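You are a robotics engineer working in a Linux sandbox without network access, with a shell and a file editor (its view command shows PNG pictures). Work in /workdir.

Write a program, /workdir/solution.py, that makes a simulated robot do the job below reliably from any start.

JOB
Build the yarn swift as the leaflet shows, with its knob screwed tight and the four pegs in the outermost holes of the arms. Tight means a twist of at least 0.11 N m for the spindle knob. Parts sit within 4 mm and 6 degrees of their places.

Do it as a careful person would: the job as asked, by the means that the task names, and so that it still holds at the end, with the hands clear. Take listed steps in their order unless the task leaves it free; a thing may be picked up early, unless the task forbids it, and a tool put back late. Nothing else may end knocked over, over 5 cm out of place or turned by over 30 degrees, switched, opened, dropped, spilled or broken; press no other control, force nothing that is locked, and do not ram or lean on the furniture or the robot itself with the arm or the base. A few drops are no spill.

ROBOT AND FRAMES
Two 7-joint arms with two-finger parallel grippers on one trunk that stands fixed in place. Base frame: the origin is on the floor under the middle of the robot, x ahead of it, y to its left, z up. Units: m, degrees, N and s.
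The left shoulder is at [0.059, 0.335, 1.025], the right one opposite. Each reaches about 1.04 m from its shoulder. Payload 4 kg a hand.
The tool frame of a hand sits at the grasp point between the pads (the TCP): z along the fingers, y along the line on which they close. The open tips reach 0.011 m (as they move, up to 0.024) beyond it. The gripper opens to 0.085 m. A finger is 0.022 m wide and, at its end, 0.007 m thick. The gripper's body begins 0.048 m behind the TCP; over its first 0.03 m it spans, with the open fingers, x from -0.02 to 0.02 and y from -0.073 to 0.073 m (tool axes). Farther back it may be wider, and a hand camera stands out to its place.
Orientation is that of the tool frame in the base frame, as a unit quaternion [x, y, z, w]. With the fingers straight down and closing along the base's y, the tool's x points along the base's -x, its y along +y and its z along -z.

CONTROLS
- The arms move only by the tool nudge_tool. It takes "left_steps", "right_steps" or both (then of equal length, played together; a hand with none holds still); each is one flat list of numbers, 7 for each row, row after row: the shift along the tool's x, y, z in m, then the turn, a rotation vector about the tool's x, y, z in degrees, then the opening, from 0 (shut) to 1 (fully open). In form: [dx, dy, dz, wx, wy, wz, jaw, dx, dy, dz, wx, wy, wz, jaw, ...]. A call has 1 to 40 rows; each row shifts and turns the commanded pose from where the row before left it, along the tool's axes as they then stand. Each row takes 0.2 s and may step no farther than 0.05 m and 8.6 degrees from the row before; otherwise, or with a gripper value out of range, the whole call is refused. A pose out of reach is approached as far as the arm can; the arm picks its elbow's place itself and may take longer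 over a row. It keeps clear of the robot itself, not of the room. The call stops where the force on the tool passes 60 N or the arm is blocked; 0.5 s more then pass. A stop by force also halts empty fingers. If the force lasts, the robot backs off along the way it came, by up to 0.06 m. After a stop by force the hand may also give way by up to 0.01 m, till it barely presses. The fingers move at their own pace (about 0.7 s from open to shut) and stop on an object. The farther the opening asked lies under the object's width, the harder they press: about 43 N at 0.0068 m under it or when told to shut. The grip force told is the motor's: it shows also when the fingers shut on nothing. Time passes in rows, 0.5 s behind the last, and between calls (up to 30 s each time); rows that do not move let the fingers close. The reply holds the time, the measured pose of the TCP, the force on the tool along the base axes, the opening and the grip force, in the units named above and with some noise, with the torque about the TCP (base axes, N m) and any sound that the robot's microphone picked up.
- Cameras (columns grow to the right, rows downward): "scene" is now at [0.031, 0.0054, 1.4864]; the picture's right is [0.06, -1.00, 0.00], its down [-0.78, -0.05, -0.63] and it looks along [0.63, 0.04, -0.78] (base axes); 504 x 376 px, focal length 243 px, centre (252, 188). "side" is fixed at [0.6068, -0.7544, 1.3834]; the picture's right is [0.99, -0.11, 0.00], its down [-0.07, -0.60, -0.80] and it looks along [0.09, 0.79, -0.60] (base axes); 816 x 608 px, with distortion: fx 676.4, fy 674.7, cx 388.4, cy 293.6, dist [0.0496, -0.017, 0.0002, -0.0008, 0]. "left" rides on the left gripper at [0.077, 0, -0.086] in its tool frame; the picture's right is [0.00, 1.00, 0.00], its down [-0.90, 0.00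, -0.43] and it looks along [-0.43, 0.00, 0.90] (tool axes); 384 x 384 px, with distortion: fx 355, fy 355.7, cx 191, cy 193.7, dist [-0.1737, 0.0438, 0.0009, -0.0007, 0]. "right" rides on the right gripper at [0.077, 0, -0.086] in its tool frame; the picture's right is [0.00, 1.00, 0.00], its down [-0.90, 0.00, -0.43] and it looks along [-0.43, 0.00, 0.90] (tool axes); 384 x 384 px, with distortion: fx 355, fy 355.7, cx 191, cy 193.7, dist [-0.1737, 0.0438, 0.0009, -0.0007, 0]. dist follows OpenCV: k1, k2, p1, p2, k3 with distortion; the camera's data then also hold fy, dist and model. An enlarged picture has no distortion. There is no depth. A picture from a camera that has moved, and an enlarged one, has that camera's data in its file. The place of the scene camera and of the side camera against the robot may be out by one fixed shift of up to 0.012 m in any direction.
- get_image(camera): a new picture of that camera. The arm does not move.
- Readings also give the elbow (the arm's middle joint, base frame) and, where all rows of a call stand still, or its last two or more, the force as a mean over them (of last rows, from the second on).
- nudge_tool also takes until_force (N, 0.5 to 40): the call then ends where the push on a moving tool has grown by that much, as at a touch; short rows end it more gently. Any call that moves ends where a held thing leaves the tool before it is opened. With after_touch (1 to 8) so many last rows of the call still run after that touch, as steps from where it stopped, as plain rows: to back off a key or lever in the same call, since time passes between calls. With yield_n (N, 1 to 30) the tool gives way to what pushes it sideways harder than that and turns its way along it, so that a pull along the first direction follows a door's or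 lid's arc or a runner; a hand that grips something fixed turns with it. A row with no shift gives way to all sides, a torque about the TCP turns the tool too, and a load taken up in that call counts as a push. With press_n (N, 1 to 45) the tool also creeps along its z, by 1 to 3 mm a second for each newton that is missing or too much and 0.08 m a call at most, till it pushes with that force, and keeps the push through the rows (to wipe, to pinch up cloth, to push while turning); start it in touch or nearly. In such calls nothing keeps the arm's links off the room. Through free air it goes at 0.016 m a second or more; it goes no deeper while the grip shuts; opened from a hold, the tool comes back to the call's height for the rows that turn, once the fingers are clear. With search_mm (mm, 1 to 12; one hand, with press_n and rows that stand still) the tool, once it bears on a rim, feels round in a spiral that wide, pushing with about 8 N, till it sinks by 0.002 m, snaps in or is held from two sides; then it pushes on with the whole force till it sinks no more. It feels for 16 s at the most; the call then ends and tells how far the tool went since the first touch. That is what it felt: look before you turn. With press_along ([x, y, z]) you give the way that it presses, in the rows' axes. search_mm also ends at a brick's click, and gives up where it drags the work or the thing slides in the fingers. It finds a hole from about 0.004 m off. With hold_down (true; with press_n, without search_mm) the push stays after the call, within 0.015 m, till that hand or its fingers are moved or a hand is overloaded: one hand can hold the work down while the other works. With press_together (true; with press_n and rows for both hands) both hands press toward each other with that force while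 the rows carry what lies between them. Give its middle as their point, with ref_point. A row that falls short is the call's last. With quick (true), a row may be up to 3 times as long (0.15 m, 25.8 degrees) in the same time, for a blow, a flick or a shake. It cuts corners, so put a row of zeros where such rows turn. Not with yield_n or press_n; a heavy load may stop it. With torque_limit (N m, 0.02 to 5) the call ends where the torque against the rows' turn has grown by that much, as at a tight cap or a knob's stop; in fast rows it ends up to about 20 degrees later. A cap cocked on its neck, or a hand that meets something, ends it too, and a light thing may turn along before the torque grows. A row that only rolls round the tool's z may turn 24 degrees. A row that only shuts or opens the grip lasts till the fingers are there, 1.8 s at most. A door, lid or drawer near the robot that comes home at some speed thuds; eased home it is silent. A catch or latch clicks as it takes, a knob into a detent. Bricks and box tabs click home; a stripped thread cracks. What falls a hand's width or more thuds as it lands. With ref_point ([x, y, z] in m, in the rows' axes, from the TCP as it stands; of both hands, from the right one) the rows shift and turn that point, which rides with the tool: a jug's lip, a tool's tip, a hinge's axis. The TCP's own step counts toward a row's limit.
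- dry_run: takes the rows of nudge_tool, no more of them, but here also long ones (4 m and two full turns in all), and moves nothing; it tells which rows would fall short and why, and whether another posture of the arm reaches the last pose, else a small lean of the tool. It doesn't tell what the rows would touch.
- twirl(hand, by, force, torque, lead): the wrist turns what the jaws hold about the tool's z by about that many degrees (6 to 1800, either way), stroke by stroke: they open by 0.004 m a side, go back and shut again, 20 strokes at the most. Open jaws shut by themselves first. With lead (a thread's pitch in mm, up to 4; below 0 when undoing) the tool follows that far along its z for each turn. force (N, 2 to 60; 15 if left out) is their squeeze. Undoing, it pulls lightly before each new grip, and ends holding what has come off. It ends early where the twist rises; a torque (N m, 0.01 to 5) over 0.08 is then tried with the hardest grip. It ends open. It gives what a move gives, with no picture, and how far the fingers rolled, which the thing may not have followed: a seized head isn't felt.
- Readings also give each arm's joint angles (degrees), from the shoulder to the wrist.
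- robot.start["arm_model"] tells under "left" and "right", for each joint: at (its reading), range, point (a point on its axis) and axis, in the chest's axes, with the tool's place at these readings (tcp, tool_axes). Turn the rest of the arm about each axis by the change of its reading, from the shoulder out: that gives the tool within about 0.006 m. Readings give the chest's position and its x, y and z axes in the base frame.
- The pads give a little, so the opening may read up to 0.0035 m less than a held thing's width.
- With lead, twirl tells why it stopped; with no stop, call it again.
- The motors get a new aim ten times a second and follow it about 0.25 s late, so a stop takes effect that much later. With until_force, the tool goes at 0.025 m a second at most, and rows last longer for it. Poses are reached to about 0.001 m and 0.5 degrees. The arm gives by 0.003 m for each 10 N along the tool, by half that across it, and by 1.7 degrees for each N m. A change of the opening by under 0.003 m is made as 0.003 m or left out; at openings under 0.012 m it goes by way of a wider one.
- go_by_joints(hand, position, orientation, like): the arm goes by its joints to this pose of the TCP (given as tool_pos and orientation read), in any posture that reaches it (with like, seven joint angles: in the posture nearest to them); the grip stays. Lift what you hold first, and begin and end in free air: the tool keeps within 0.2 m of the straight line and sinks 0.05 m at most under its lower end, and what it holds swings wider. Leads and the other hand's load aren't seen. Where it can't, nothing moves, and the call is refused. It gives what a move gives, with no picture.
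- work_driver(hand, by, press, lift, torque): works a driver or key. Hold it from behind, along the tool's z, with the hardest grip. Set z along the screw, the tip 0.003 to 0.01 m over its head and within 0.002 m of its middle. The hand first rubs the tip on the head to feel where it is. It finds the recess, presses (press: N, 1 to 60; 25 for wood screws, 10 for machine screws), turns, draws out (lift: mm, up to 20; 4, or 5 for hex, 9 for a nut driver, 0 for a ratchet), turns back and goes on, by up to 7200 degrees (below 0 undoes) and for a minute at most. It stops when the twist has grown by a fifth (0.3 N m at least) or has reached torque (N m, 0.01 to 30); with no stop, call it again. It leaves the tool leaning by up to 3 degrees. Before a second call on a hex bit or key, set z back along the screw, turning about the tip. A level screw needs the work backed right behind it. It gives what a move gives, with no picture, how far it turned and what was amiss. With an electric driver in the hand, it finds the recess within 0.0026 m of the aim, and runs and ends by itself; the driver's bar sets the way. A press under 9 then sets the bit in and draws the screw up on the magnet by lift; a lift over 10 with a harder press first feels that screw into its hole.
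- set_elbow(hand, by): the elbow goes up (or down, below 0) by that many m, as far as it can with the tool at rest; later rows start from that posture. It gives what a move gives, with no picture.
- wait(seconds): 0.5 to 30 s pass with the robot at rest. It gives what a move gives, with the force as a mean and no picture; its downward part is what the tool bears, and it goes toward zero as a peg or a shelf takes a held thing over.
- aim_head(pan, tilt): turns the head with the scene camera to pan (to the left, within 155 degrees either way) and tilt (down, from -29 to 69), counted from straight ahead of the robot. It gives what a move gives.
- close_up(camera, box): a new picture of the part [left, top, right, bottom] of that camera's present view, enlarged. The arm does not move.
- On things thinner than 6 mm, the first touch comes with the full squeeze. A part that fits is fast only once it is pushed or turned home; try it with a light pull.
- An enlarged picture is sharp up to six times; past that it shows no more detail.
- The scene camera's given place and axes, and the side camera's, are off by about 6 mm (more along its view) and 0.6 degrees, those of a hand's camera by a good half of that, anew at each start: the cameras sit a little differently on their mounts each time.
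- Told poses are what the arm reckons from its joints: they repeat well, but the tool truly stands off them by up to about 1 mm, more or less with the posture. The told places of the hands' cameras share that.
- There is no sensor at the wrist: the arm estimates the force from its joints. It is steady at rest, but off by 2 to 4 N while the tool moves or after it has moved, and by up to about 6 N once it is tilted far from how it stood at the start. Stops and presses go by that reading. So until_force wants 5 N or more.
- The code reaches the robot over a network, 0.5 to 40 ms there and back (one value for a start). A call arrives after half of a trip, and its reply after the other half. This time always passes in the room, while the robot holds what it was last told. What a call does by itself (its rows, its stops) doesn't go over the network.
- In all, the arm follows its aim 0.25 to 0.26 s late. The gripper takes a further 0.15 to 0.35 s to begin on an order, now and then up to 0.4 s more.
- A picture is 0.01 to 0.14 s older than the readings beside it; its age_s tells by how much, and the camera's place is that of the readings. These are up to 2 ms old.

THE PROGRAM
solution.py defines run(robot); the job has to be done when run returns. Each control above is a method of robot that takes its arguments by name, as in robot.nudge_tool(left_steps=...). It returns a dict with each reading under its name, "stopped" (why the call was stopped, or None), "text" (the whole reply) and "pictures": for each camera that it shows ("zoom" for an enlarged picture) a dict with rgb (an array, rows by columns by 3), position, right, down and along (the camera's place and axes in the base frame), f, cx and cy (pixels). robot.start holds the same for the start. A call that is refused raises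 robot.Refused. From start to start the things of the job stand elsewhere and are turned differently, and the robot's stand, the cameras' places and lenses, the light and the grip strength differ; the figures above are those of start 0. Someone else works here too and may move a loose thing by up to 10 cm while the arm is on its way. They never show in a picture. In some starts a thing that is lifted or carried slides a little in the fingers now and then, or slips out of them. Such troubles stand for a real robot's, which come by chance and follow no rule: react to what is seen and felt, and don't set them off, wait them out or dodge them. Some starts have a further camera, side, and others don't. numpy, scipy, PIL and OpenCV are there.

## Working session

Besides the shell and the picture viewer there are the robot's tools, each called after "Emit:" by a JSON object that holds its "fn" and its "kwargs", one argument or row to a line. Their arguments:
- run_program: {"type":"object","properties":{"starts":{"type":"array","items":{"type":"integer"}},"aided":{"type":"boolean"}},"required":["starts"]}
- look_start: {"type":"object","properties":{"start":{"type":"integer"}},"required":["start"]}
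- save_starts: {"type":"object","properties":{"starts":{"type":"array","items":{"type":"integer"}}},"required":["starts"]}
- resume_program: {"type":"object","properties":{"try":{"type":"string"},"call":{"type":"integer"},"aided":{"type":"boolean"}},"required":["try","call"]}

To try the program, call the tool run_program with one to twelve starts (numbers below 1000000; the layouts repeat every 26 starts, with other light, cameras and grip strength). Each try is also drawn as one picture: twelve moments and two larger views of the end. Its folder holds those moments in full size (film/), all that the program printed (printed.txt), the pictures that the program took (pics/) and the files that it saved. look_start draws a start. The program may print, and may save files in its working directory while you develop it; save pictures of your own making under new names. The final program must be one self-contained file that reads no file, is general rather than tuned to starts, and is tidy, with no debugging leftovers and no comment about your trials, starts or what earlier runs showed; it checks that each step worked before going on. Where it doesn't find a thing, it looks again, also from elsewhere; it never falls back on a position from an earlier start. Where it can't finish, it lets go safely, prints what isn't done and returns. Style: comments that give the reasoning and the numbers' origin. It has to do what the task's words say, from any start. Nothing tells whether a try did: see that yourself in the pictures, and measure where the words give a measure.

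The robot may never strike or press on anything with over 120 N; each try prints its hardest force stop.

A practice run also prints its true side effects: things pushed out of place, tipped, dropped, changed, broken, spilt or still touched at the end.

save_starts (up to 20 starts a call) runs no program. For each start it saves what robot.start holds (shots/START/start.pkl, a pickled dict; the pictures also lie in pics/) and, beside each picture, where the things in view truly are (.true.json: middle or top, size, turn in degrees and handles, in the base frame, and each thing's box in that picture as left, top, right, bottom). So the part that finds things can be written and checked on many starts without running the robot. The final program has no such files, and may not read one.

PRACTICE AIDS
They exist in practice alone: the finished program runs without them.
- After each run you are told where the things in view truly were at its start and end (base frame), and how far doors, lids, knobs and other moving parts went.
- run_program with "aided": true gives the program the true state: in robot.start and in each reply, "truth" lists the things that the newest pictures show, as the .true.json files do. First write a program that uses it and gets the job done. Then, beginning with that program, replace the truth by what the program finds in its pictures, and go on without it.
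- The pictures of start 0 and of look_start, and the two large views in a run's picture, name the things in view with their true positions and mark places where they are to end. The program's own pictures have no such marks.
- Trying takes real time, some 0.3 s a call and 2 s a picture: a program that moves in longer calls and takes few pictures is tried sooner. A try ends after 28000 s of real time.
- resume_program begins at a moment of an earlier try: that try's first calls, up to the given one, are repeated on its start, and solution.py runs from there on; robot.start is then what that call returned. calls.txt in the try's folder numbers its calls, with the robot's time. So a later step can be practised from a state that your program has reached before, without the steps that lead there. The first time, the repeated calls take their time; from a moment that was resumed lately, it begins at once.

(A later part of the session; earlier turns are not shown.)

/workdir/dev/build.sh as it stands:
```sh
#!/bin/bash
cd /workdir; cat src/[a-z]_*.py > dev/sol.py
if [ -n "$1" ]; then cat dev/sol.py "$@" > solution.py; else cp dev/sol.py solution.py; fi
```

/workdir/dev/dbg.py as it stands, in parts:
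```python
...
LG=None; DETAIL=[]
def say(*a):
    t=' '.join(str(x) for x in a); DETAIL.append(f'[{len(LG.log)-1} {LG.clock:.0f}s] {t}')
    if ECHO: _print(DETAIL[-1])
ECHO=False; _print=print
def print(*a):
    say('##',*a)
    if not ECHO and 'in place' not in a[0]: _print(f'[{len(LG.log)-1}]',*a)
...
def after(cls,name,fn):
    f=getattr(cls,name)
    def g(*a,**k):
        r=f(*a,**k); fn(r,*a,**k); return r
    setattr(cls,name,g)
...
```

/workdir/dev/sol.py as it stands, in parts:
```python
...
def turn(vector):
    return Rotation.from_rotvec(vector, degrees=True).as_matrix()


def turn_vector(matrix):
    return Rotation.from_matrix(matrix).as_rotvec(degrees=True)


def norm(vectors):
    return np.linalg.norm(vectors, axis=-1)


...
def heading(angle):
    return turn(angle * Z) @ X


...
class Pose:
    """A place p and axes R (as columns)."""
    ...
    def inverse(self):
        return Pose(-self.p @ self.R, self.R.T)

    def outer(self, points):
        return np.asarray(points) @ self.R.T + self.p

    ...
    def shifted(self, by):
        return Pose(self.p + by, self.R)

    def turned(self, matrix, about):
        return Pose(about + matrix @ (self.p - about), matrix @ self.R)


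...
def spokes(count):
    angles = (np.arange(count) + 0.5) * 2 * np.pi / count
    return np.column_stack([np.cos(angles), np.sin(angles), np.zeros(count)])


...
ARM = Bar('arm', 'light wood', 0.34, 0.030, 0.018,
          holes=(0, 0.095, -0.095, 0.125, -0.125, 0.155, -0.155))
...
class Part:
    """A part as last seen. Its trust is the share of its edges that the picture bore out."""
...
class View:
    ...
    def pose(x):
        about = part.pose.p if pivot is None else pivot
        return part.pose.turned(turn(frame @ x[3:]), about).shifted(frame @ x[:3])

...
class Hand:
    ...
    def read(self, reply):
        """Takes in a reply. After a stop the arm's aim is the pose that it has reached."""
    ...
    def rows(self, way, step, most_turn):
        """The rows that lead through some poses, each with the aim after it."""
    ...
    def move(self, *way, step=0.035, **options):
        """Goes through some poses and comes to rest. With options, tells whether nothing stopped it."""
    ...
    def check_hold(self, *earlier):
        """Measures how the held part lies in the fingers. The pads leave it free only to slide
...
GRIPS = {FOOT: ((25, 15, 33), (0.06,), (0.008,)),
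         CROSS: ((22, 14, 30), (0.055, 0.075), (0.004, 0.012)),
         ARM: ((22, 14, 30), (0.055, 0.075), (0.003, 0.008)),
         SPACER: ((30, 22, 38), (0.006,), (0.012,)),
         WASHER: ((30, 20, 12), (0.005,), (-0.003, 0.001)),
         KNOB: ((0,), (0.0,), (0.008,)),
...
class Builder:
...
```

```bash
cd /workdir; cut -c1-190 runs/015_start0/detail.txt
```

```text
[8 22s]   mount True [ 2.18 -1.69 -0.83]
[14 28s]   mount True [-0.27  0.16 -3.59]
[20 32s]   stock crov690,223 armv686,359 arm687,293
[26 38s]   stock spi678,-39 crov690,227 arm688,294 armv686,359
[32 49s]   stock spi677,-37 crov690,227 arm688,294 armv686,359 was794,-335 was734,-335 kno672,-337 peg729,-257 peg614,-257 peg672,-257 peg786,-256
[35 55s]   stock spi677,-37 crov690,227 arm688,294 armv686,359 spa535,-325 was734,-336 was795,-336 kno672,-335 peg672,-254 peg729,-255 peg786,-255 peg615,-255
[40 60s]   stock spi678,-37 crov690,227 arm688,294 armv686,359 spa535,-325 was734,-336 was795,-336 kno672,-335 peg672,-254 peg729,-255 peg786,-255 peg615,-255
[40 60s]   room [630. -30. 740.]
[45 64s]   stock spi678,-37 crov690,227 arm688,294 armv686,359 spa535,-325 was734,-336 was795,-336 kno672,-335 peg672,-254 peg729,-255 peg786,-255 peg615,-255
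[46 64s]   plan spindle foot [677.9 -37.2 751.6] tilt 0.0 q 0.98 yaw 155.6 | err [-0.1 -0.2 -0.4] tilt 0 yaw 156.0 ('right', -24, 25, 0.056)
[51 71s]   plan spindle foot [678.  -36.2 752.4] tilt 4.2 q 0.98 yaw 155.8 | err [-0.   0.8  0.4] tilt 0 yaw 156.0 ('right', -24, 25, 0.056)
[54 82s]   feel True [-0.3  0.1 -0.4] F [0.1, 1.3, -0.4]
[58 85s]   hold spindle foot [678.4 -36.9 791. ] tilt 2.7 q 0.85 yaw 155.2 | err [ 0.4  1.1 -0. ] tilt 2 yaw 155.0 in hand [45.52  0.65 44.9 ]
[60 90s]   hold spindle foot [630.4 -29.4 782.2] tilt 0.3 q 0.93 yaw -90.2 | err [ 0.4 -0.4  0.2] tilt 1 yaw -90.0 in hand [45.56  0.65 44.96]
[62 94s]   feel True [ 0.1 -0.1 -0.1] F [-0.1, 1.7, 0.9]
[69 102s]   inspect spindle foot [631.  -30.8 751.7] tilt 0.3 q 0.92 yaw -90.2 | err [ 1.  -0.8 -0.3] tilt 0 yaw -90.0
[69 102s] ## spindle foot: in place
[76 111s]   stock crov689,225 armv686,360 arm687,293 spa535,-325 was734,-336 was795,-336 kno672,-335 peg672,-254 peg729,-255 peg786,-255 peg615,-255
[77 111s]   plan cross foot [689.  225.3 757.5] tilt 0.0 q 0.88 yaw 1.6 | err [-1.   0.3 -0.5] tilt 0 yaw 1.0 ('left', 2, 22, 0.056)
[82 119s]   plan cross foot [689.8 225.5 757.9] tilt 0.0 q 0.88 yaw 1.6 | err [-0.2  0.5 -0.1] tilt 0 yaw 1.0 ('left', 2, 22, 0.056)
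[85 126s]   feel True [-0.5  0.1  0. ] F [-0.3, 0.4, 1.8]
[89 129s]   hold cross foot [689.9 225.8 796.2] tilt 0.3 q 0.90 yaw 1.5 | err [-0.1  0.8 -0.8] tilt 0 yaw 1.0 in hand [44.24  0.03 37.89]
[92 133s]   hold cross foot [631.3 -66.4 868.3] tilt 0.1 q 0.85 yaw 0.1 | err [ 0.3  0.6 -0.7] tilt 0 yaw 0.0 in hand [44.37  0.05 37.54]
[95 136s]   hold cross foot [631.    5.  867.7] tilt 0.1 q 0.88 yaw 0.1 | err [ 0.   1.  -0.3] tilt 0 yaw 0.0 in hand [44.34  0.03 37.55]
[95 136s]   target tip [630.5 -29.2 838.1] tilt 0.2 q 0.91 | err [0.5 0.8 0.1] tilt 0
[98 142s]   feel True [ 0.2 -0.1  0.2] F [-0.5, -1.3, 0.5]
[99 142s]   hold cross foot [630.4 -29.  831. ] tilt 0.3 q 0.76 yaw 0.1 | err [ 0.4  1.  -1. ] tilt 0 yaw 0.0 in hand [44.25  0.03 37.67]
[100 148s]   feel True [-0.3  0.3  0. ] F [1.5, -1.1, -0.4]
[101 148s]   hold cross foot [629.7 -28.7 752.9] tilt 0.3 q 0.63 yaw 0.1 | err [-0.3  0.3 -1.1] tilt 0 yaw 0.0 in hand [44.08  0.06 37.52]
[107 155s]   inspect cross foot [629.1 -28.6 751.7] tilt 0.9 q 0.85 yaw 0.1 | err [-0.9  0.4 -0.3] tilt 0 yaw 0.0
[107 155s] ## cross foot: in place
[111 164s]   stock armv686,360 arm687,293 spa535,-324 was734,-335 was794,-335 kno672,-335 peg615,-254 peg672,-254 peg729,-255 peg786,-255
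[112 164s]   plan spacer [ 535.1 -324.1  755.3] tilt 0.0 q 0.91 | err [-0.9 -0.1  0.3] tilt 0 ('right', 0, 30, 0.054)
[117 171s]   plan spacer [ 535.3 -324.6  755.6] tilt 0.0 q 0.91 | err [-0.7 -0.6  0.6] tilt 0 ('right', 0, 30, 0.054)
[120 178s]   feel True [ 0.1 -0.4  0.1] F [-0.3, 1.7, -1.4]
[124 181s]   hold spacer [ 535.7 -325.2  796.1] tilt 0.1 q 0.98 | err [-0.3 -0.2  1.1] tilt 0 in hand [-5.26  0.01 22.67]
[127 185s]   hold spacer [595.6 -50.7 870.8] tilt 0.1 q 0.88 | err [-0.4  0.3  0.8] tilt 0 in hand [-5.26  0.01 22.66]
[130 187s]   hold spacer [595.7  -6.9 870.7] tilt 0.1 q 0.90 | err [-0.3  0.1  0.7] tilt 0 in hand [-5.26  0.01 22.66]
[130 187s]   target tip [630.1 -29.8 839.1] tilt 0.0 q 0.78 | err [0.1 0.2 1.1] tilt 0
[133 192s]   feel True [ 0.3 -0.3  0.4] F [0.1, 0.5, -1.0]
[134 192s]   hold spacer [630.1 -30.3 847.2] tilt 0.1 q 0.93 | err [ 0.1 -0.3  1.2] tilt 0 in hand [-5.21 -0.01 22.61]
[135 198s]   feel True [0.1 0.2 0.5] F [1.0, -0.1, -0.5]
[136 198s]   hold spacer [629.7 -29.8 781.2] tilt 0.5 q 0.80 | err [-0.3 -0.8  1.2] tilt 0 in hand [-5.37  0.01 22.6 ]
[142 205s]   inspect spacer [629.7 -29.6 780.2] tilt 0.1 q 0.78 | err [-0.3 -0.6  1.2] tilt 0
[142 205s] ## spacer: in place
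[145 211s]   stock armv686,360 arm687,293 was734,-336 was794,-336 kno671,-335 peg671,-254 peg729,-254 peg786,-255 peg613,-254
[146 211s]   plan washer [ 734.4 -335.5  759.9] tilt 0.0 q 1.00 | err [-0.6 -0.5  2.9] tilt 0 ('right', 15, 30, 0.052)
[151 217s]   plan washer [ 734.9 -335.4  758.7] tilt 0.0 q 1.00 | err [-0.1 -0.4  1.7] tilt 0 ('right', 15, 30, 0.052)
[154 224s]   feel True [-0.5  0.1 -0.2] F [0.3, 0.1, 0.6]
[158 227s]   hold washer [ 735.  -335.3  798.2] tilt 0.1 q 0.88 | err [ 0.  -0.3  1.2] tilt 0 in hand [-5.28 -0.02 19.93]
[161 231s]   hold washer [595.8 -51.4 860.2] tilt 0.4 q 0.89 | err [-0.2 -0.4  1.2] tilt 0 in hand [-5.37 -0.02 20.04]
[164 233s]   hold washer [594.9  -8.3 860.1] tilt 0.5 q 0.88 | err [-0.1 -0.3  1.1] tilt 0 in hand [-5.39 -0.03 20.06]
[164 233s]   target tip [629.9 -29.8 839.5] tilt 0.1 q 0.94 | err [-0.1  0.2  1.5] tilt 0
[167 238s]   feel True [ 0.1  0.5 -0.6] F [0.2, 0.5, 0.0]
[168 238s]   hold washer [629.7 -29.3 834.6] tilt 0.7 q 0.88 | err [-0.3 -0.3  0.6] tilt 1 in hand [-5.25 -0.03 19.89]
[169 241s]   feel True [-0.2  0.  -0.5] F [1.2, 1.6, -1.1]
[170 241s]   hold washer [629.4 -29.9 801.6] tilt 0.1 q 0.75 | err [-0.6  0.1  0.6] tilt 1 in hand [-5.32 -0.02 19.96]
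[176 249s]   inspect washer [629.5 -30.2 797.8] tilt 1.6 q 0.76 | err [-0.5 -0.2  0.8] tilt 0
[176 249s] ## washer: in place
[182 257s]   stock arm686,293 armv685,359 was794,-336 kno671,-335 peg671,-254 peg729,-254 peg786,-255 peg613,-254
[183 257s]   plan arm [686.2 293.3 754.9] tilt 0.0 q 0.92 yaw 1.4 | err [-1.8  0.3 -0.1] tilt 0 yaw 1.0 ('left', 1, 22, 0.05)
[188 264s]   plan arm [687.9 293.4 755. ] tilt 0.0 q 0.92 yaw 1.5 | err [-0.1  0.4 -0. ] tilt 0 yaw 1.0 ('left', 1, 22, 0.05)
[191 270s]   feel True [-0.2 -0.4 -0.2] F [-0.4, -1.1, 0.4]
[195 273s]   hold arm [688.  293.  795.2] tilt 0.3 q 0.95 yaw 1.5 | err [-0.   1.   0.2] tilt 0 yaw 1.0 in hand [43.42  0.03 39.6 ]
[198 278s]   hold arm [603.7 -55.  867.2] tilt 0.4 q 0.93 yaw -44.9 | err [0.7 1.  0.2] tilt 0 yaw -45.0 in hand [43.5   0.03 39.35]
[201 280s]   hold arm [655.9  -4.2 867.1] tilt 0.4 q 0.93 yaw -44.9 | err [-0.1  0.8  0.1] tilt 0 yaw -45.0 in hand [43.5   0.03 39.39]
[201 280s]   target tip [630.2 -28.8 838.5] tilt 0.1 q 0.83 | err [0.2 1.2 0.5] tilt 0
[204 285s]   feel True [0.2 0.4 0. ] F [-0.4, -1.9, 0.5]
[205 285s]   hold arm [630.2 -28.5 840.7] tilt 0.5 q 0.90 yaw -45.1 | err [ 0.2  0.5 -0.3] tilt 1 yaw -45.0 in hand [43.44  0.04 39.52]
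[206 288s]   feel True [0.5 0.1 0.2] F [0.1, -0.2, -0.5]
[207 288s]   hold arm [630.5 -28.8 810. ] tilt 0.6 q 0.85 yaw -45.1 | err [ 0.5  1.2 -0. ] tilt 1 yaw -45.0 in hand [43.41  0.03 39.48]
[213 296s]   inspect arm [630.2 -28.5 809.7] tilt 0.2 q 0.88 yaw -45.1 | err [0.2 1.5 0.7] tilt 0 yaw -45.0
[213 296s] ## arm: in place
[217 302s]   stock arm685,359 was794,-336 kno671,-335 peg671,-254 peg729,-254 peg786,-255 peg613,-254
[221 306s]   stock armv685,360 was794,-336 kno671,-335 peg671,-254 peg729,-254 peg786,-255 peg613,-254
[225 310s]   stock armv685,360 was794,-336 kno671,-335 peg671,-254 peg729,-254 peg786,-255 peg613,-254
[231 320s]   stock armv685,360 was794,-335 kno671,-337 peg786,-256 peg729,-257 peg614,-258 peg671,-257
[234 325s]   stock armv685,360 was794,-335 kno671,-335 peg729,-255 peg671,-254 peg786,-255 peg614,-255
[239 331s]   stock arm685,360 was794,-335 kno671,-335 peg729,-255 peg671,-254 peg786,-255 peg614,-255
[243 335s]   stock armv685,360 was794,-335 kno671,-335 peg729,-255 peg671,-254 peg786,-255 peg614,-255
[247 340s]   stock armv686,360 was794,-335 kno671,-335 peg729,-255 peg671,-254 peg786,-255 peg614,-255
[252 349s]   stock armv686,360 was794,-335 kno671,-335 peg729,-255 peg671,-254 peg786,-255 peg614,-255
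[255 354s]   stock armv686,360 was794,-335 kno672,-336 peg729,-255 peg615,-255 peg672,-255 peg786,-255
[260 360s]   stock arm685,359 was794,-335 kno672,-336 peg729,-255 peg615,-255 peg672,-255 peg786,-255
[264 364s]   stock armv685,360 was794,-335 kno672,-336 peg729,-255 peg615,-255 peg672,-255 peg786,-255
[268 369s]   stock armv685,360 was794,-335 kno672,-336 peg729,-255 peg615,-255 peg672,-255 peg786,-255
[272 377s]   stock armv685,360 was794,-336 kno671,-337 peg728,-256 peg786,-256 peg670,-257 peg612,-257
[275 382s]   stock armv685,360 was794,-335 kno670,-333 peg729,-254 peg786,-254 peg671,-254 peg612,-257
[280 388s]   stock arm685,359 was794,-335 kno670,-333 peg729,-254 peg786,-254 peg671,-254 peg612,-257
[280 388s] ## arm: it is nowhere to be seen
[286 395s]   stock armv685,360 was794,-335 kno670,-333 peg729,-254 peg786,-254 peg671,-254 peg612,-257
[290 400s]   stock armv685,360 was794,-335 kno670,-333 peg729,-254 peg786,-254 peg671,-254 peg612,-257
[296 408s]   stock armv685,360 was794,-335 kno671,-337 peg729,-257 peg786,-256 peg671,-257 peg614,-258
[299 413s]   stock armv685,360 was794,-335 kno671,-335 peg729,-255 peg671,-254 peg785,-255 peg614,-255
[304 419s]   stock armv685,360 was794,-335 kno671,-335 peg729,-255 peg671,-254 peg785,-255 peg614,-255
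[305 419s]   plan arm [685.4 359.6 755. ] tilt 0.0 q 0.91 yaw 1.5 | err [-1.6  0.6  0. ] tilt 180 yaw 1.0 ('left', 2, 22, 0.05)
[310 425s]   plan arm [686.  359.5 754.4] tilt 0.0 q 0.91 yaw 1.5 | err [-1.   0.5 -0.6] tilt 180 yaw 1.0 ('left', 2, 22, 0.05)
[313 432s]   feel True [-0.1  0.  -0.1] F [-0.5, -0.7, 1.5]
[317 435s]   hold arm [686.6 359.4 794.9] tilt 0.2 q 0.93 yaw 1.6 | err [-0.4  0.4 -0.1] tilt 180 yaw 1.0 in hand [44.15  0.12 38.45]
[320 440s]   hold arm [655.2 -54.2 865.7] tilt 0.1 q 0.90 yaw 45.0 | err [ 0.2  0.8 -0.3] tilt 180 yaw 45.0 in hand [44.16  0.1  38.54]
[323 442s]   hold arm [604.7  -2.8 865.3] tilt 0.2 q 0.91 yaw 45.0 | err [-0.3  0.2  0.3] tilt 180 yaw 45.0 in hand [44.17  0.09 38.5 ]
[323 442s]   target tip [630.1 -29.5 838.2] tilt 0.0 q 0.86 | err [0.1 0.5 0.2] tilt 0
[326 448s]   feel True [ 0.  -0.2 -0.4] F [-2.4, 0.3, 0.3]
[327 448s]   hold arm [630.2 -30.  830.5] tilt 0.1 q 0.92 yaw 45.0 | err [ 0.2 -0.  -0.5] tilt 180 yaw 45.0 in hand [44.17  0.09 38.52]
[328 450s]    stop: stopped in row 6 (left hand): the force on the tool changed by as much
[328 450s]   feel False [ 0.4  0.  15.9] F [-1.0, -0.6, 1.8]
[329 450s]   hold arm [630.7 -29.6 826.8] tilt 0.8 q 0.93 yaw 45.1 | err [-0.3  0.4  0.8] tilt 179 yaw 45.0 in hand [44.26  0.07 38.19]
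[331 456s]    stop: stopped in row 7 (left hand): the force on the tool changed by as much
[331 456s]   feel False [1.1 0.2 7.7] F [0.5, -1.1, 2.3]
[332 456s]   hold arm [630.9 -29.8 825.2] tilt 8.1 q 0.80 yaw 45.3 | err [-0.1  0.2  0.2] tilt 172 yaw 45.0 in hand [46.48 -0.01 31.56]
[334 462s]    stop: stopped in row 4 (left hand): the force on the tool changed by as much
[334 462s]   feel False [ 1.  -0.3 15.3] F [1.1, -1.3, 1.6]
[335 462s]   hold arm [630.7 -30.2 825.2] tilt 8.6 q 0.80 yaw 45.5 | err [-0.3 -0.2  0.2] tilt 171 yaw 45.0 in hand [46.48 -0.01 31.54]
[337 468s]    stop: stopped in row 4 (left hand): the force on the tool changed by as much
[337 468s]   feel False [-0.5  0.1  9.9] F [0.7, -0.9, 1.1]
[338 468s]   hold arm [629.2 -30.  819.8] tilt 7.6 q 0.71 yaw 45.1 | err [ 0.2 -0.  -0.2] tilt 172 yaw 45.0 in hand [46.46 -0.03 31.55]
[339 472s] ## arm: it does not go down to its seat
[339 472s]   room [ 685. -420.  740.]
```

```bash
cd /workdir; cat > dev/x1.py <<'E'

REPLAY='/workdir/runs/015_start0/log.pkl'; UPTO=327
def T(names=('swift arm',)):
    LG.close_up(camera='side',box=[270,300,400,430])
    return [(t['centre'],t['yaw'],t['tilt']) for t in LG.truth if t['name'] in names]
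_sink=Builder.sink
def sink(self,hand,height):
    if len(LG.log)<=UPTO: return _sink(self,hand,height)
    global ECHO; ECHO=True
    line=hand.aim; F0=np.array(LG.last['left_force'])
    for d in range(1,17):
        hand.move(line.shifted(-d*0.001*Z)); w=hand.pose*hand.held.pose
        say(d,w.p*1000,(hand.pose.p-hand.aim.p)*1000,np.array(LG.last['left_force'])-F0,LG.last['left_moment'],T() if d%3==1 else '')
    raise SystemExit
Builder.sink=sink
E
dev/build.sh dev/dbg.py dev/x1.py
```

```text
(no output)
```

Emit:
{"fn": "resume_program", "kwargs": {
  "try": "015_start0",
  "call": 327,
  "aided": true
}}

```text
start 0: the program ran to its end; ended at 496 s after 22 calls; force stops 0; side effects: ys arm2 is still touched; picture: runs/016_start0/film.png
truly, at the start (base frame, m): spindle foot middle [0.678, -0.037, 0.789], turned 156.0 degrees; cross foot middle [0.69, 0.225, 0.758], turned 1.0 degrees; spindle spacer middle [0.536, -0.324, 0.755], turned 141.0 degrees; nylon washer middle [0.735, -0.335, 0.757], turned -90.0 degrees; nylon washer middle [0.795, -0.335, 0.757], turned -90.0 degrees; swift arm middle [0.688, 0.293, 0.755], turned 1.0 degrees; swift arm middle [0.687, 0.359, 0.755], turned 1.0 degrees; yarn peg middle [0.615, -0.255, 0.792], turned -90.0 degrees; yarn peg middle [0.672, -0.255, 0.792], turned -90.0 degrees; yarn peg middle [0.729, -0.255, 0.792], turned -90.0 degrees; yarn peg middle [0.786, -0.255, 0.792], turned -90.0 degrees; spindle knob middle [0.672, -0.335, 0.757], turned 0.0 degrees; arm board middle [0.688, 0.293, 0.743], turned -89.0 degrees; peg board middle [0.7, -0.295, 0.751], turned -90.0 degrees
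truly, at the end (base frame, m): spindle foot middle [0.63, -0.03, 0.789], turned -90.0 degrees; cross foot middle [0.63, -0.029, 0.752], turned 0.0 degrees; spindle spacer middle [0.63, -0.029, 0.779], turned 139.0 degrees; nylon washer middle [0.63, -0.03, 0.797], turned -105.0 degrees; nylon washer middle [0.795, -0.335, 0.757], turned -90.0 degrees; swift arm middle [0.63, -0.029, 0.809], turned -44.0 degrees; swift arm middle [0.631, -0.03, 0.825], turned 45.0 degrees; yarn peg middle [0.615, -0.255, 0.792], turned -90.0 degrees; yarn peg middle [0.672, -0.255, 0.792], turned -90.0 degrees; yarn peg middle [0.729, -0.255, 0.792], turned -90.0 degrees; yarn peg middle [0.786, -0.255, 0.792], turned -90.0 degrees; spindle knob middle [0.672, -0.335, 0.757], turned 0.0 degrees; peg board middle [0.7, -0.295, 0.751], turned -90.0 degrees; arm board middle [0.688, 0.293, 0.743], turned -89.0 degrees; swift leaflet middle [1.023, 0.003, 0.873], turned -78.0 degrees
[280] arm: it is nowhere to be seen
[329 479s] 1 [630.31 -30.13 830.14] [ 0.09 -0.26  0.18] [-0.2  0.   0.2] [-0.09, -0.42, -0.05] [([0.63, -0.03, 0.809], -45.0, 0), ([0.63, -0.031, 0.83], 45.0, 180)]
[330 480s] 2 [630.21 -30.03 828.34] [-0.01 -0.17 -0.54] [ 0.  -0.3 -0.2] [-0.02, -0.38, -0.05] 
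[331 482s] 3 [630.31 -30.03 828.14] [ 0.05 -0.21  0.2 ] [ 0.  -0.3 -0.2] [-0.01, -0.37, -0.03] 
[333 483s] 4 [630.45 -30.22 827.04] [ 0.17 -0.39 -0.01] [ 0.2 -0.8  0.1] [0.1, -0.37, -0.05] [([0.63, -0.03, 0.809], -45.0, 0), ([0.63, -0.03, 0.827], 45.0, 180)]
[334 484s] 5 [630.74 -30.24 826.67] [ 0.39 -0.37  0.47] [ 0.5 -0.8  1.8] [0.18, -0.44, -0.06] 
[335 485s] 6 [630.95 -29.99 826.31] [ 0.59 -0.17  1.05] [ 0.4 -0.6  2.5] [0.21, -0.49, -0.06] 
[337 486s] 7 [630.83 -29.97 826.01] [ 0.35 -0.22  1.5 ] [ 1.  -0.5  4. ] [0.18, -0.54, -0.1] [([0.63, -0.03, 0.809], -45.0, 2), ([0.631, -0.03, 0.826], 45.0, 179)]
[338 487s] 8 [631.19 -30.11 825.77] [ 0.67 -0.29  2.18] [ 1.1 -0.3  4.3] [0.19, -0.55, -0.15] 
[339 488s] 9 [631.38 -29.92 825.54] [ 0.89 -0.17  2.77] [ 1.  -0.2  5.5] [0.23, -0.65, -0.18] 
[341 490s] 10 [631.38 -29.7  825.29] [0.89 0.02 3.54] [0.4 0.1 6.6] [0.28, -0.74, -0.14] [([0.631, -0.029, 0.811], -45.0, 8), ([0.631, -0.03, 0.825], 45.0, 179)]
[342 491s] 11 [630.91 -29.56 825.13] [0.51 0.15 4.43] [0.6 0.3 6.4] [0.28, -0.56, -0.16] 
[343 492s] 12 [631.23 -29.6  825.17] [0.77 0.   5.27] [-0.1  0.2  8.7] [0.39, -0.58, -0.11] 
[345 493s] 13 [631.29 -29.64 825.13] [0.79 0.02 6.16] [-0.6  0.3 10. ] [0.42, -0.62, -0.07] [([0.63, -0.029, 0.809], -44.0, 0), ([0.631, -0.03, 0.825], 45.0, 179)]
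[346 494s] 14 [631.59 -29.74 824.43] [ 1.09 -0.08  6.54] [-0.5  0.6 10. ] [0.43, -0.57, -0.04] 
[347 495s] 15 [631.79 -29.64 823.63] [1.31 0.04 6.72] [-0.6  0.7 10.1] [0.43, -0.57, -0.03] 
[349 496s] 16 [631.63 -29.4  821.97] [1.17 0.2  6.07] [-0.5  0.8  9.5] [0.38, -0.51, -0.04] [([0.63, -0.029, 0.809], -44.0, 0), ([0.631, -0.03, 0.825], 45.0, 176)]
calls 350 clock 496.4 cpu 36
```

```bash
cd /workdir; cat > dev/x1.py <<'E'

REPLAY='/workdir/runs/015_start0/log.pkl'; UPTO=327
def T(names=('swift arm',)):
    LG.close_up(camera='side',box=[270,300,400,430])
    return [(t['centre'],t['yaw'],t['tilt']) for t in LG.truth if t['name'] in names]
_sink=Builder.sink
def sink(self,hand,height):
    if len(LG.log)<=UPTO: return _sink(self,hand,height)
    rng=np.random.default_rng(1); line=hand.aim; lap=hand.held.pose.p; z0=(hand.pose*hand.held.pose).p[2]
    def at(base,z,d=(0,0),yaw=0,pitch=0):
        c=base.outer(lap); return base.turned(turn(yaw*Z)@turn(pitch*base.R[:,1]),c).shifted([d[0]/1000,d[1]/1000,z-z0])
    def lag(): return (hand.pose.p[2]-hand.aim.p[2])*1000
    def circle_(base,z,k,r): hand.move(*[at(base,z,r*w[:2]) for w in spokes(12)],at(base,z))
    def star(base,z,k,r): hand.move(*[at(base,z,r*s*heading(a)[:2]) for a in(0,90,45,135) for s in(1,1,-1,-1)],at(base,z))
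    def circyaw(base,z,k,r): hand.move(*[at(base,z,r*w[:2],yaw=1.5*np.sin(i*np.pi/2*0.8)) for i,w in enumerate(np.vstack([spokes(12)]*2))],at(base,z))
    def rock(base,z,k,r): hand.move(*[at(base,z,r*w[:2],pitch=2.5*(-1)**(i//2)) for i,w in enumerate(np.vstack([spokes(12)]*2))],at(base,z))
    for name,fn,r,over in(('circle1.2',circle_,1.2,3),('circle2',circle_,2,3),('star',star,1.6,3),('circyaw',circyaw,1.5,3)):
        out=[]
        for trial in range(6):
            base=at(line,z0,rng.integers(-1,2,2)*(rng.random(2)<.6)+[0,0.5*(trial%2)],rng.uniform(-.8,.8)); hand.move(base); res=''
            for catch in(0.827,0.818):
                z=catch-over/1000; hand.move(at(base,z),step=0.002); k=0
                while lag()>1.0 and k<4: fn(base,z,k,r); k+=1
                res+=str(k) if lag()<=1.0 else 'X'
                if lag()>1.0: break
            else: hand.move(at(base,0.812),step=0.003); res+='' if lag()<1 else '!'
            hand.move(at(line,hand.aim.p[2]-line.p[2]+z0,rng.integers(-1,2,2))); hand.move(hand.aim.shifted((line.p[2]-hand.aim.p[2])*Z),step=0.004); out.append(res)
        _print(name,out,T())
    raise SystemExit
Builder.sink=sink
E
dev/build.sh dev/dbg.py dev/x1.py
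```

```text
(no output)
```

Emit:
{"fn": "resume_program", "kwargs": {
  "try": "015_start0",
  "call": 327,
  "aided": true
}}

```text
start 0: the program ran to its end; ended at 874 s after 187 calls; force stops 0; side effects: ys arm2 is still touched; picture: runs/017_start0/film.png
truly, at the start (base frame, m): spindle foot middle [0.678, -0.037, 0.789], turned 156.0 degrees; cross foot middle [0.69, 0.225, 0.758], turned 1.0 degrees; spindle spacer middle [0.536, -0.324, 0.755], turned 141.0 degrees; nylon washer middle [0.735, -0.335, 0.757], turned -90.0 degrees; nylon washer middle [0.795, -0.335, 0.757], turned -90.0 degrees; swift arm middle [0.688, 0.293, 0.755], turned 1.0 degrees; swift arm middle [0.687, 0.359, 0.755], turned 1.0 degrees; yarn peg middle [0.615, -0.255, 0.792], turned -90.0 degrees; yarn peg middle [0.672, -0.255, 0.792], turned -90.0 degrees; yarn peg middle [0.729, -0.255, 0.792], turned -90.0 degrees; yarn peg middle [0.786, -0.255, 0.792], turned -90.0 degrees; spindle knob middle [0.672, -0.335, 0.757], turned 0.0 degrees; arm board middle [0.688, 0.293, 0.743], turned -89.0 degrees; peg board middle [0.7, -0.295, 0.751], turned -90.0 degrees
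truly, at the end (base frame, m): spindle foot middle [0.629, -0.031, 0.789], turned -90.0 degrees; cross foot middle [0.629, -0.031, 0.752], turned 0.0 degrees; spindle spacer middle [0.629, -0.031, 0.779], turned 138.0 degrees; nylon washer middle [0.629, -0.031, 0.797], turned -107.0 degrees; nylon washer middle [0.795, -0.335, 0.757], turned -90.0 degrees; swift arm middle [0.628, -0.031, 0.809], turned -45.0 degrees; swift arm middle [0.629, -0.031, 0.841], turned 45.0 degrees; yarn peg middle [0.615, -0.255, 0.792], turned -90.0 degrees; yarn peg middle [0.672, -0.255, 0.792], turned -90.0 degrees; yarn peg middle [0.729, -0.255, 0.792], turned -90.0 degrees; yarn peg middle [0.786, -0.255, 0.792], turned -90.0 degrees; spindle knob middle [0.672, -0.335, 0.757], turned 0.0 degrees; peg board middle [0.7, -0.295, 0.751], turned -90.0 degrees; arm board middle [0.688, 0.293, 0.743], turned -89.0 degrees; swift leaflet middle [1.023, 0.003, 0.873], turned -78.0 degrees
[280] arm: it is nowhere to be seen
circle1.2 ['0X', '01!', '01!', '00!', '00!', '03!'] [([0.629, -0.03, 0.809], -45.0, 0), ([0.629, -0.03, 0.836], 45.0, 174)]
circle2 ['0X', '01!', '02', '04', '00', '01'] [([0.629, -0.031, 0.809], -46.0, 0), ([0.629, -0.031, 0.839], 45.0, 172)]
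star ['01', '04', '03', '00', '00', '00'] [([0.63, -0.031, 0.809], -44.0, 0), ([0.63, -0.031, 0.839], 45.0, 171)]
circyaw ['04', '11', '01', '02!', '01!', '11!'] [([0.628, -0.031, 0.809], -45.0, 0), ([0.629, -0.031, 0.841], 45.0, 169)]
calls 515 clock 874.0 cpu 35
```

```bash
cd /workdir/dev; cat > t14.py <<'E'
from sol import *; import pickle
np.set_printoptions(precision=2,suppress=True,linewidth=170)
L=pickle.load(open('../runs/017_start0/log.pkl','rb'))
aim={}; rows=[]
for n,(name,kw,r) in enumerate(L):
    if name=='go_by_joints': aim[kw['hand']]=Pose(kw['position'],Rotation.from_quat(kw['orientation']).as_matrix())
    if name=='nudge_tool':
        h='left' if 'left_steps' in kw else 'right'; S=np.reshape(kw[h+'_steps'],(-1,7))
        for s in S: aim[h]=aim[h]*Pose(s[:3],turn(s[3:6]))
        R=Rotation.from_quat(r[h+'_orientation']).as_matrix()
        if r['stopped']: aim[h]=Pose(r[h+'_tool_pos'],R)
        elif len(S)>2 and n<328: rows.append((n,aim[h].R,R,(np.array(r[h+'_tool_pos'])-aim[h].p)*1000))
E=np.array([turn_vector(R@A.T) for _,A,R,_ in rows]); print('base err sd',E.std(0),abs(E).max(0),'pos sd',np.array([x[3] for x in rows]).std(0))
def test(name,f,inv):
    e=np.array([norm(turn_vector(R@inv(np.round(f(A)*2)/2).T)) for _,A,R,_ in rows]); print(name,np.percentile(e,[25,50,75,90]))
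test('none',lambda A:Rotation.from_matrix(A).as_rotvec(degrees=True)*1e3,lambda v:turn(v/1e3))
test('rotvec',turn_vector,turn)
D=np.diag([-1.,1,-1])
test('rotvec rel',lambda A:turn_vector(A@D.T),lambda v:turn(v)@D)
for seq in('xyz','zyx','XYZ','ZYZ','zxy','yxz'): test(seq,lambda A:Rotation.from_matrix(A).as_euler(seq,degrees=True),lambda v:Rotation.from_euler(seq,v,degrees=True).as_matrix())
for n,A,R,p in rows[-22:]: print(n,Rotation.from_matrix(A).as_euler('xyz',degrees=True),Rotation.from_matrix(R).as_euler('xyz',degrees=True),p)
E
python3 t14.py 2>&1 | grep -v Warn
```

```text
base err sd [0.07 0.1  0.11] [0.28 0.33 0.25] pos sd [0.26 0.26 0.3 ]
none [0.12 0.13 0.18 0.23]
rotvec [0.16 0.23 0.27 0.39]
rotvec rel [0.16 0.22 0.35 0.4 ]
xyz [0.14 0.18 0.27 0.33]
zyx [0.15 0.19 0.28 0.34]
XYZ [0.15 0.19 0.28 0.34]
ZYZ [0.14 0.18 0.22 0.35]
zxy [0.14 0.18 0.21 0.39]
yxz [0.14 0.16 0.21 0.34]
273 [179.98 -24.97  -0.  ] [179.97 -24.96   0.12] [-0.14 -0.1  -0.51]
276 [179.98 -24.97  -0.  ] [179.97 -24.96   0.12] [-0.21  0.28  0.02]
277 [179.98 -24.97  -0.05] [179.9  -25.07  -0.1 ] [ 0.02 -0.36  0.06]
281 [179.98 -24.97  -0.05] [179.9  -25.07  -0.1 ] [ 0.02 -0.36  0.06]
282 [179.98 -24.97  -0.  ] [179.97 -24.96   0.12] [-0.11  0.28  0.02]
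283 [179.98 -24.97  -0.05] [179.9  -25.07  -0.1 ] [-0.22  0.01 -0.71]
287 [179.98 -24.97  -0.05] [179.9  -25.07  -0.1 ] [ 0.05 -0.09 -0.1 ]
291 [179.98 -24.97  -0.05] [179.9  -25.07  -0.1 ] [-0.06  0.17  0.12]
292 [179.98 -24.97  -0.  ] [179.97 -24.96   0.12] [ 0.3  -0.21 -0.09]
297 [179.98 -24.97  -0.  ] [179.97 -24.96   0.12] [-0.61  0.09 -0.07]
300 [179.98 -24.97  -0.  ] [179.97 -24.96   0.12] [ 0.09 -0.12  0.22]
301 [179.98 -24.97  -0.05] [179.9  -25.07  -0.1 ] [ 0.22  0.14 -0.44]
306 [179.97 -21.97   1.48] [179.91 -22.15   1.65] [-0.16  0.45  0.23]
308 [179.97 -21.97   1.48] [-179.97  -22.01    1.63] [-0.76  0.57  0.09]
312 [-179.97  -21.97    1.59] [-179.97  -22.01    1.63] [0.06 0.24 0.19]
313 [-179.97  -21.97    1.59] [-179.97  -22.01    1.63] [-0.15  0.03 -0.07]
316 [-179.97  -21.97    1.59] [-179.96  -21.9     1.63] [ 0.31 -0.05  0.15]
318 [-179.91  -22.11   44.94] [-179.83  -22.18   45.04] [-0.05 -0.43 -0.28]
321 [-179.91  -22.11   44.94] [-179.83  -22.18   45.04] [-0.39  0.05 -0.7 ]
324 [179.95 -22.21  45.05] [-179.93  -22.11   45.02] [-0.16 -0.03 -0.04]
325 [-179.95  -22.11   45.05] [-179.93  -22.11   45.02] [-0.06 -0.03  0.16]
326 [-179.95  -22.11   45.05] [-179.93  -22.11   45.02] [-0.03 -0.18 -0.4 ]
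```

```bash
cd /workdir; f=$(ls runs/*/log.npy | head -1); echo $f; python3 - <<E
import numpy as np
np.set_printoptions(precision=2,suppress=True,linewidth=200)
L=np.load('$f'); print(L.shape)
for a in range(3): print('xyz'[a],L[30*a:30*a+30,a])
print(L[:15,:3].T)
for a in range(3): print('w',L[90+20*a:110+20*a,3+a])
print(L[:15,6:].T)
E
```

```text
runs/008_start0/log.npy
(150, 13)
x [-0.4  0.8  0.6  0.7  0.7  1.5  1.4  1.4  1.4  2.9  2.8  2.8  2.8  3.4  3.3  3.3  3.3  3.3  2.3  2.3  2.3  2.3  1.3  2.1  0.7  0.8  0.8  0.8  0.8 -0.3]
y [ 0.   1.1  1.   1.   1.   2.1  2.   2.   2.   2.   3.2  3.2  3.2  3.2  4.1  4.   2.9  3.   3.   3.   2.   2.1  2.1  2.1  2.1  1.1  1.1  1.1  1.1 -0.1]
z [-0.1  0.   1.3  1.3  1.2  1.2  1.2  2.   2.   1.9  1.9  3.   3.   2.9  2.9  2.9  2.9  2.9  2.9  2.   2.1  2.1  2.1  2.1  0.9  1.   1.   1.  -0.1 -0.1]
[[-0.4  0.8  0.6  0.7  0.7  1.5  1.4  1.4  1.4  2.9  2.8  2.8  2.8  3.4  3.3]
 [ 0.3  0.4  0.4  0.4  0.4  0.4  0.4  0.4  0.4  0.3  0.3  0.3  0.3 -0.2  0. ]
 [ 0.1 -0.2 -0.3 -0.2 -0.3  0.  -0.1  0.  -0.1  0.2  0.1  0.2  0.2  0.   0.5]]
w [ 0.24  0.24  0.24  0.75  0.73  0.73  0.73  1.33  1.33  1.33  1.33  1.33  1.33  0.83  0.94  0.94  0.45  0.45  0.45 -0.07]
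w [-0.09  0.39  0.39  0.39  0.39  0.94  0.91  0.91  1.53  1.39  1.39  1.39  0.91  0.91  0.91  0.42  0.39  0.42  0.42 -0.07]
w [0.16 0.16 0.65 0.65 0.65 1.13 1.13 1.13 1.51 1.62 1.62 1.62 1.13 1.13 1.13 0.54 0.65 0.65 0.16 0.16]
[[ 15.5  15.4  15.4  15.4  15.4  15.4  15.4  15.4  15.4  15.3  15.3  15.3  15.3  15.4  15.4]
 [ 33.1  33.2  33.2  33.2  33.2  33.3  33.3  33.3  33.3  33.4  33.4  33.4  33.4  33.5  33.4]
 [-17.4 -17.4 -17.4 -17.4 -17.4 -17.5 -17.4 -17.4 -17.4 -17.5 -17.5 -17.5 -17.5 -17.5 -17.5]
 [ 91.   90.8  90.8  90.8  90.8  90.6  90.7  90.7  90.7  90.5  90.5  90.5  90.5  90.3  90.3]
 [ 16.3  16.3  16.3  16.3  16.3  16.3  16.3  16.3  16.3  16.2  16.3  16.3  16.3  16.2  16.2]
 [ 33.1  33.2  33.2  33.2  33.2  33.3  33.3  33.3  33.3  33.4  33.4  33.4  33.4  33.5  33.5]
 [-10.1 -10.  -10.  -10.  -10.   -9.9  -9.9  -9.9  -9.9  -9.9  -9.9  -9.9  -9.9  -9.8  -9.8]]
```

```bash
cd /workdir; cat > dev/x1.py <<'E'

REPLAY='/workdir/runs/015_start0/log.pkl'; UPTO=304
GRIPS[ARM]=((22,14,30),(0.04,0.06),(0.003,0.008))
def T(names=('swift arm',)):
    LG.close_up(camera='side',box=[270,300,400,430])
    return [(t['centre'],t['yaw'],t['tilt']) for t in LG.truth if t['name'] in names]
_sink=Builder.sink
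def sink(self,hand,height):
    if len(LG.log)<=UPTO: return _sink(self,hand,height)
    _print('at call',len(LG.log)-1)
    rng=np.random.default_rng(1); w=hand.pose*hand.held.pose; centre=w.p.copy(); R0=turn(Part(ARM,w).yaw*Z)@turn(180*X)
    def at(z,d=(0,0),yaw=0):
        return Pose([centre[0]+(d[0]+off[0])/1000,centre[1]+(d[1]+off[1])/1000,z],turn((yaw+off[2])*Z)@R0)*hand.held.pose.inverse()
    def lag(): return (hand.pose.p[2]-hand.aim.p[2])*1000
    def circle_(c,k): hand.move(*[at(c-.003,1.3*w[:2]) for w in spokes(12)],at(c-.003))
    def taps(c,k):
        d=rng.uniform(-.9,.9,2); y=rng.uniform(-.7,.7); hand.move(at(c+.002),at(c+.002,d,y),at(c+.002,d,y),at(c-.003,d,y),step=.003)
    def bob(c,k): hand.move(*[at(c-dz,1.3*w[:2]) for w in spokes(8) for dz in(.001,.003)],at(c-.003))
    def search(c,k):
        a=hand.aim; r=LG.nudge_tool(left_steps=[0.]*14,press_n=4,search_mm=2,press_along=[float(v) for v in -hand.pose.R[2]]); hand.read(r); hand.exact=False
        if k==0 and trial<2: _print('  ',[l for l in r['text'].split('\n') if not l.startswith(('left_','right_','chest','head','clock'))],(hand.pose*hand.held.pose).p*1000)
        hand.move(at(c-.003))
    for name,fn,most in(('circle',circle_,4),('taps',taps,8),('bob',bob,4),('search',search,2)):
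        out=[]
        for trial in range(6):
            off=[*rng.uniform(-.7,.7,2),rng.uniform(-.7,.7)]; hand.move(at(.831)); res=''
            for catch in(0.827,0.818):
                hand.move(at(catch-.003),step=0.002); k=0
                while lag()>1.0 and k<most: fn(catch,k); k+=1
                res+=str(k) if lag()<=1.0 else 'X'
                if lag()>1.0: break
            else: hand.move(at(0.812),step=0.003); res+='' if lag()<1 else '!'
            z=(hand.aim*hand.held.pose).p[2]; off=[*rng.uniform(-.8,.8,2),0]; hand.move(at(z),at(.831),step=0.004)
            before=hand.held.pose.R; hand.check_hold(); out.append(res+'/%.0f'%norm(turn_vector(hand.held.pose.R@before.T)))
        _print(name,out,T())
    raise SystemExit
Builder.sink=sink
E
dev/build.sh dev/dbg.py dev/x1.py
```

```text
(no output)
```

Emit:
{"fn": "resume_program", "kwargs": {
  "try": "015_start0",
  "call": 304,
  "aided": true
}}

```text
start 0: the program crashed; ended at 420 s after 0 calls; force stops 0; side effects: none; picture: runs/018_start0/film.png
truly, at the start (base frame, m): spindle foot middle [0.678, -0.037, 0.789], turned 156.0 degrees; cross foot middle [0.69, 0.225, 0.758], turned 1.0 degrees; spindle spacer middle [0.536, -0.324, 0.755], turned 141.0 degrees; nylon washer middle [0.735, -0.335, 0.757], turned -90.0 degrees; nylon washer middle [0.795, -0.335, 0.757], turned -90.0 degrees; swift arm middle [0.688, 0.293, 0.755], turned 1.0 degrees; swift arm middle [0.687, 0.359, 0.755], turned 1.0 degrees; yarn peg middle [0.615, -0.255, 0.792], turned -90.0 degrees; yarn peg middle [0.672, -0.255, 0.792], turned -90.0 degrees; yarn peg middle [0.729, -0.255, 0.792], turned -90.0 degrees; yarn peg middle [0.786, -0.255, 0.792], turned -90.0 degrees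; spindle knob middle [0.672, -0.335, 0.757], turned 0.0 degrees; arm board middle [0.688, 0.293, 0.743], turned -89.0 degrees; peg board middle [0.7, -0.295, 0.751], turned -90.0 degrees
truly, at the end (base frame, m): spindle foot middle [0.63, -0.03, 0.789], turned -90.0 degrees; cross foot middle [0.63, -0.029, 0.752], turned 0.0 degrees; spindle spacer middle [0.63, -0.029, 0.779], turned 138.0 degrees; nylon washer middle [0.63, -0.03, 0.797], turned -105.0 degrees; nylon washer middle [0.795, -0.335, 0.757], turned -90.0 degrees; swift arm middle [0.63, -0.03, 0.809], turned -45.0 degrees; swift arm middle [0.687, 0.359, 0.755], turned 1.0 degrees; yarn peg middle [0.615, -0.255, 0.792], turned -90.0 degrees; yarn peg middle [0.672, -0.255, 0.792], turned -90.0 degrees; yarn peg middle [0.729, -0.255, 0.792], turned -90.0 degrees; yarn peg middle [0.786, -0.255, 0.792], turned -90.0 degrees; spindle knob middle [0.672, -0.335, 0.757], turned 0.0 degrees; arm board middle [0.688, 0.293, 0.743], turned -89.0 degrees; peg board middle [0.7, -0.295, 0.751], turned -90.0 degrees
[184] arm: the left hand fell short of its aim
calls 185 clock 261.5 cpu 20
replay differs at 185: nudge_tool for close_up
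```

```bash
cd /workdir; python3 - <<'E'
p='dev/x1.py'; s=open(p).read()
s=s.replace("GRIPS[ARM]=((22,14,30),(0.04,0.06),(0.003,0.008))\n","after(Builder,'locate',lambda r,*a: len(LG.log)>=UPTO and GRIPS.update({ARM:((22,14,30),(0.04,0.06),(0.003,0.008))}))\n")
open(p,'w').write(s)
E
dev/build.sh dev/dbg.py dev/x1.py
```

```text
(no output)
```

Emit:
{"fn": "resume_program", "kwargs": {
  "try": "015_start0",
  "call": 304,
  "aided": true
}}

```text
start 0: the program ran to its end; ended at 919 s after 250 calls; force stops 0; side effects: ys arm2 is still touched; picture: runs/019_start0/film.png
truly, at the start (base frame, m): spindle foot middle [0.678, -0.037, 0.789], turned 156.0 degrees; cross foot middle [0.69, 0.225, 0.758], turned 1.0 degrees; spindle spacer middle [0.536, -0.324, 0.755], turned 141.0 degrees; nylon washer middle [0.735, -0.335, 0.757], turned -90.0 degrees; nylon washer middle [0.795, -0.335, 0.757], turned -90.0 degrees; swift arm middle [0.688, 0.293, 0.755], turned 1.0 degrees; swift arm middle [0.687, 0.359, 0.755], turned 1.0 degrees; yarn peg middle [0.615, -0.255, 0.792], turned -90.0 degrees; yarn peg middle [0.672, -0.255, 0.792], turned -90.0 degrees; yarn peg middle [0.729, -0.255, 0.792], turned -90.0 degrees; yarn peg middle [0.786, -0.255, 0.792], turned -90.0 degrees; spindle knob middle [0.672, -0.335, 0.757], turned 0.0 degrees; arm board middle [0.688, 0.293, 0.743], turned -89.0 degrees; peg board middle [0.7, -0.295, 0.751], turned -90.0 degrees
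truly, at the end (base frame, m): spindle foot middle [0.63, -0.03, 0.789], turned -90.0 degrees; cross foot middle [0.63, -0.03, 0.752], turned 0.0 degrees; spindle spacer middle [0.63, -0.03, 0.779], turned 138.0 degrees; nylon washer middle [0.63, -0.03, 0.797], turned -107.0 degrees; nylon washer middle [0.795, -0.335, 0.757], turned -90.0 degrees; swift arm middle [0.63, -0.03, 0.809], turned -45.0 degrees; swift arm middle [0.63, -0.03, 0.83], turned 45.0 degrees; yarn peg middle [0.615, -0.255, 0.792], turned -90.0 degrees; yarn peg middle [0.672, -0.255, 0.792], turned -90.0 degrees; yarn peg middle [0.729, -0.255, 0.792], turned -90.0 degrees; yarn peg middle [0.786, -0.255, 0.792], turned -90.0 degrees; spindle knob middle [0.672, -0.335, 0.757], turned 0.0 degrees; peg board middle [0.7, -0.295, 0.751], turned -90.0 degrees; arm board middle [0.688, 0.293, 0.743], turned -89.0 degrees; swift leaflet middle [1.023, 0.003, 0.873], turned -78.0 degrees
[280] arm: it is nowhere to be seen
at call 327
circle ['02/0', '0X/0', '0X/0', '01/0', '2X/0', '4X/0'] [([0.629, -0.029, 0.809], -45.0, 0), ([0.629, -0.029, 0.831], 45.0, 179)]
taps ['0X/0', '11/0', '06/0', '36/0', '20/0', '21/0'] [([0.629, -0.03, 0.809], -45.0, 0), ([0.629, -0.03, 0.83], 45.0, 180)]
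bob ['11/0', '21/0', '00/0', '11/0', '01/0', '01/0'] [([0.63, -0.03, 0.809], -45.0, 0), ([0.63, -0.031, 0.83], 45.0, 180)]
   ["left joints allow a turn about the tool's z of: [280.0, -110.0]", 'the left tool went since the first touch: [0.0005, 0.0003, -0.0069]', 'stopped in row 2 (left hand): it sank and bears again, or is held from two sides; the commanded pose is now the measured one'] [630.79 -29.3  817.58]
   ["left joints allow a turn about the tool's z of: [280.0, -110.0]", 'the left tool went since the first touch: [-0.0017, -0.0012, -0.0086]', 'stopped in row 2 (left hand): it sank and bears again, or is held from two sides; the commanded pose is now the measured one'] [629.13 -30.63 809.04]
   ["left joints allow a turn about the tool's z of: [280.0, -110.0]", 'the left tool went since the first touch: [0.002, 0.0004, -0.0074]', 'stopped in row 2 (left hand): it sank and bears again, or is held from two sides; the commanded pose is now the measured one'] [631.32 -29.08 809.13]
search ['11/0', '01/0', '11/0', '10/0', '11/0', '11/0'] [([0.63, -0.03, 0.809], -45.0, 0), ([0.63, -0.03, 0.83], 45.0, 180)]
calls 555 clock 919.3 cpu 41
```

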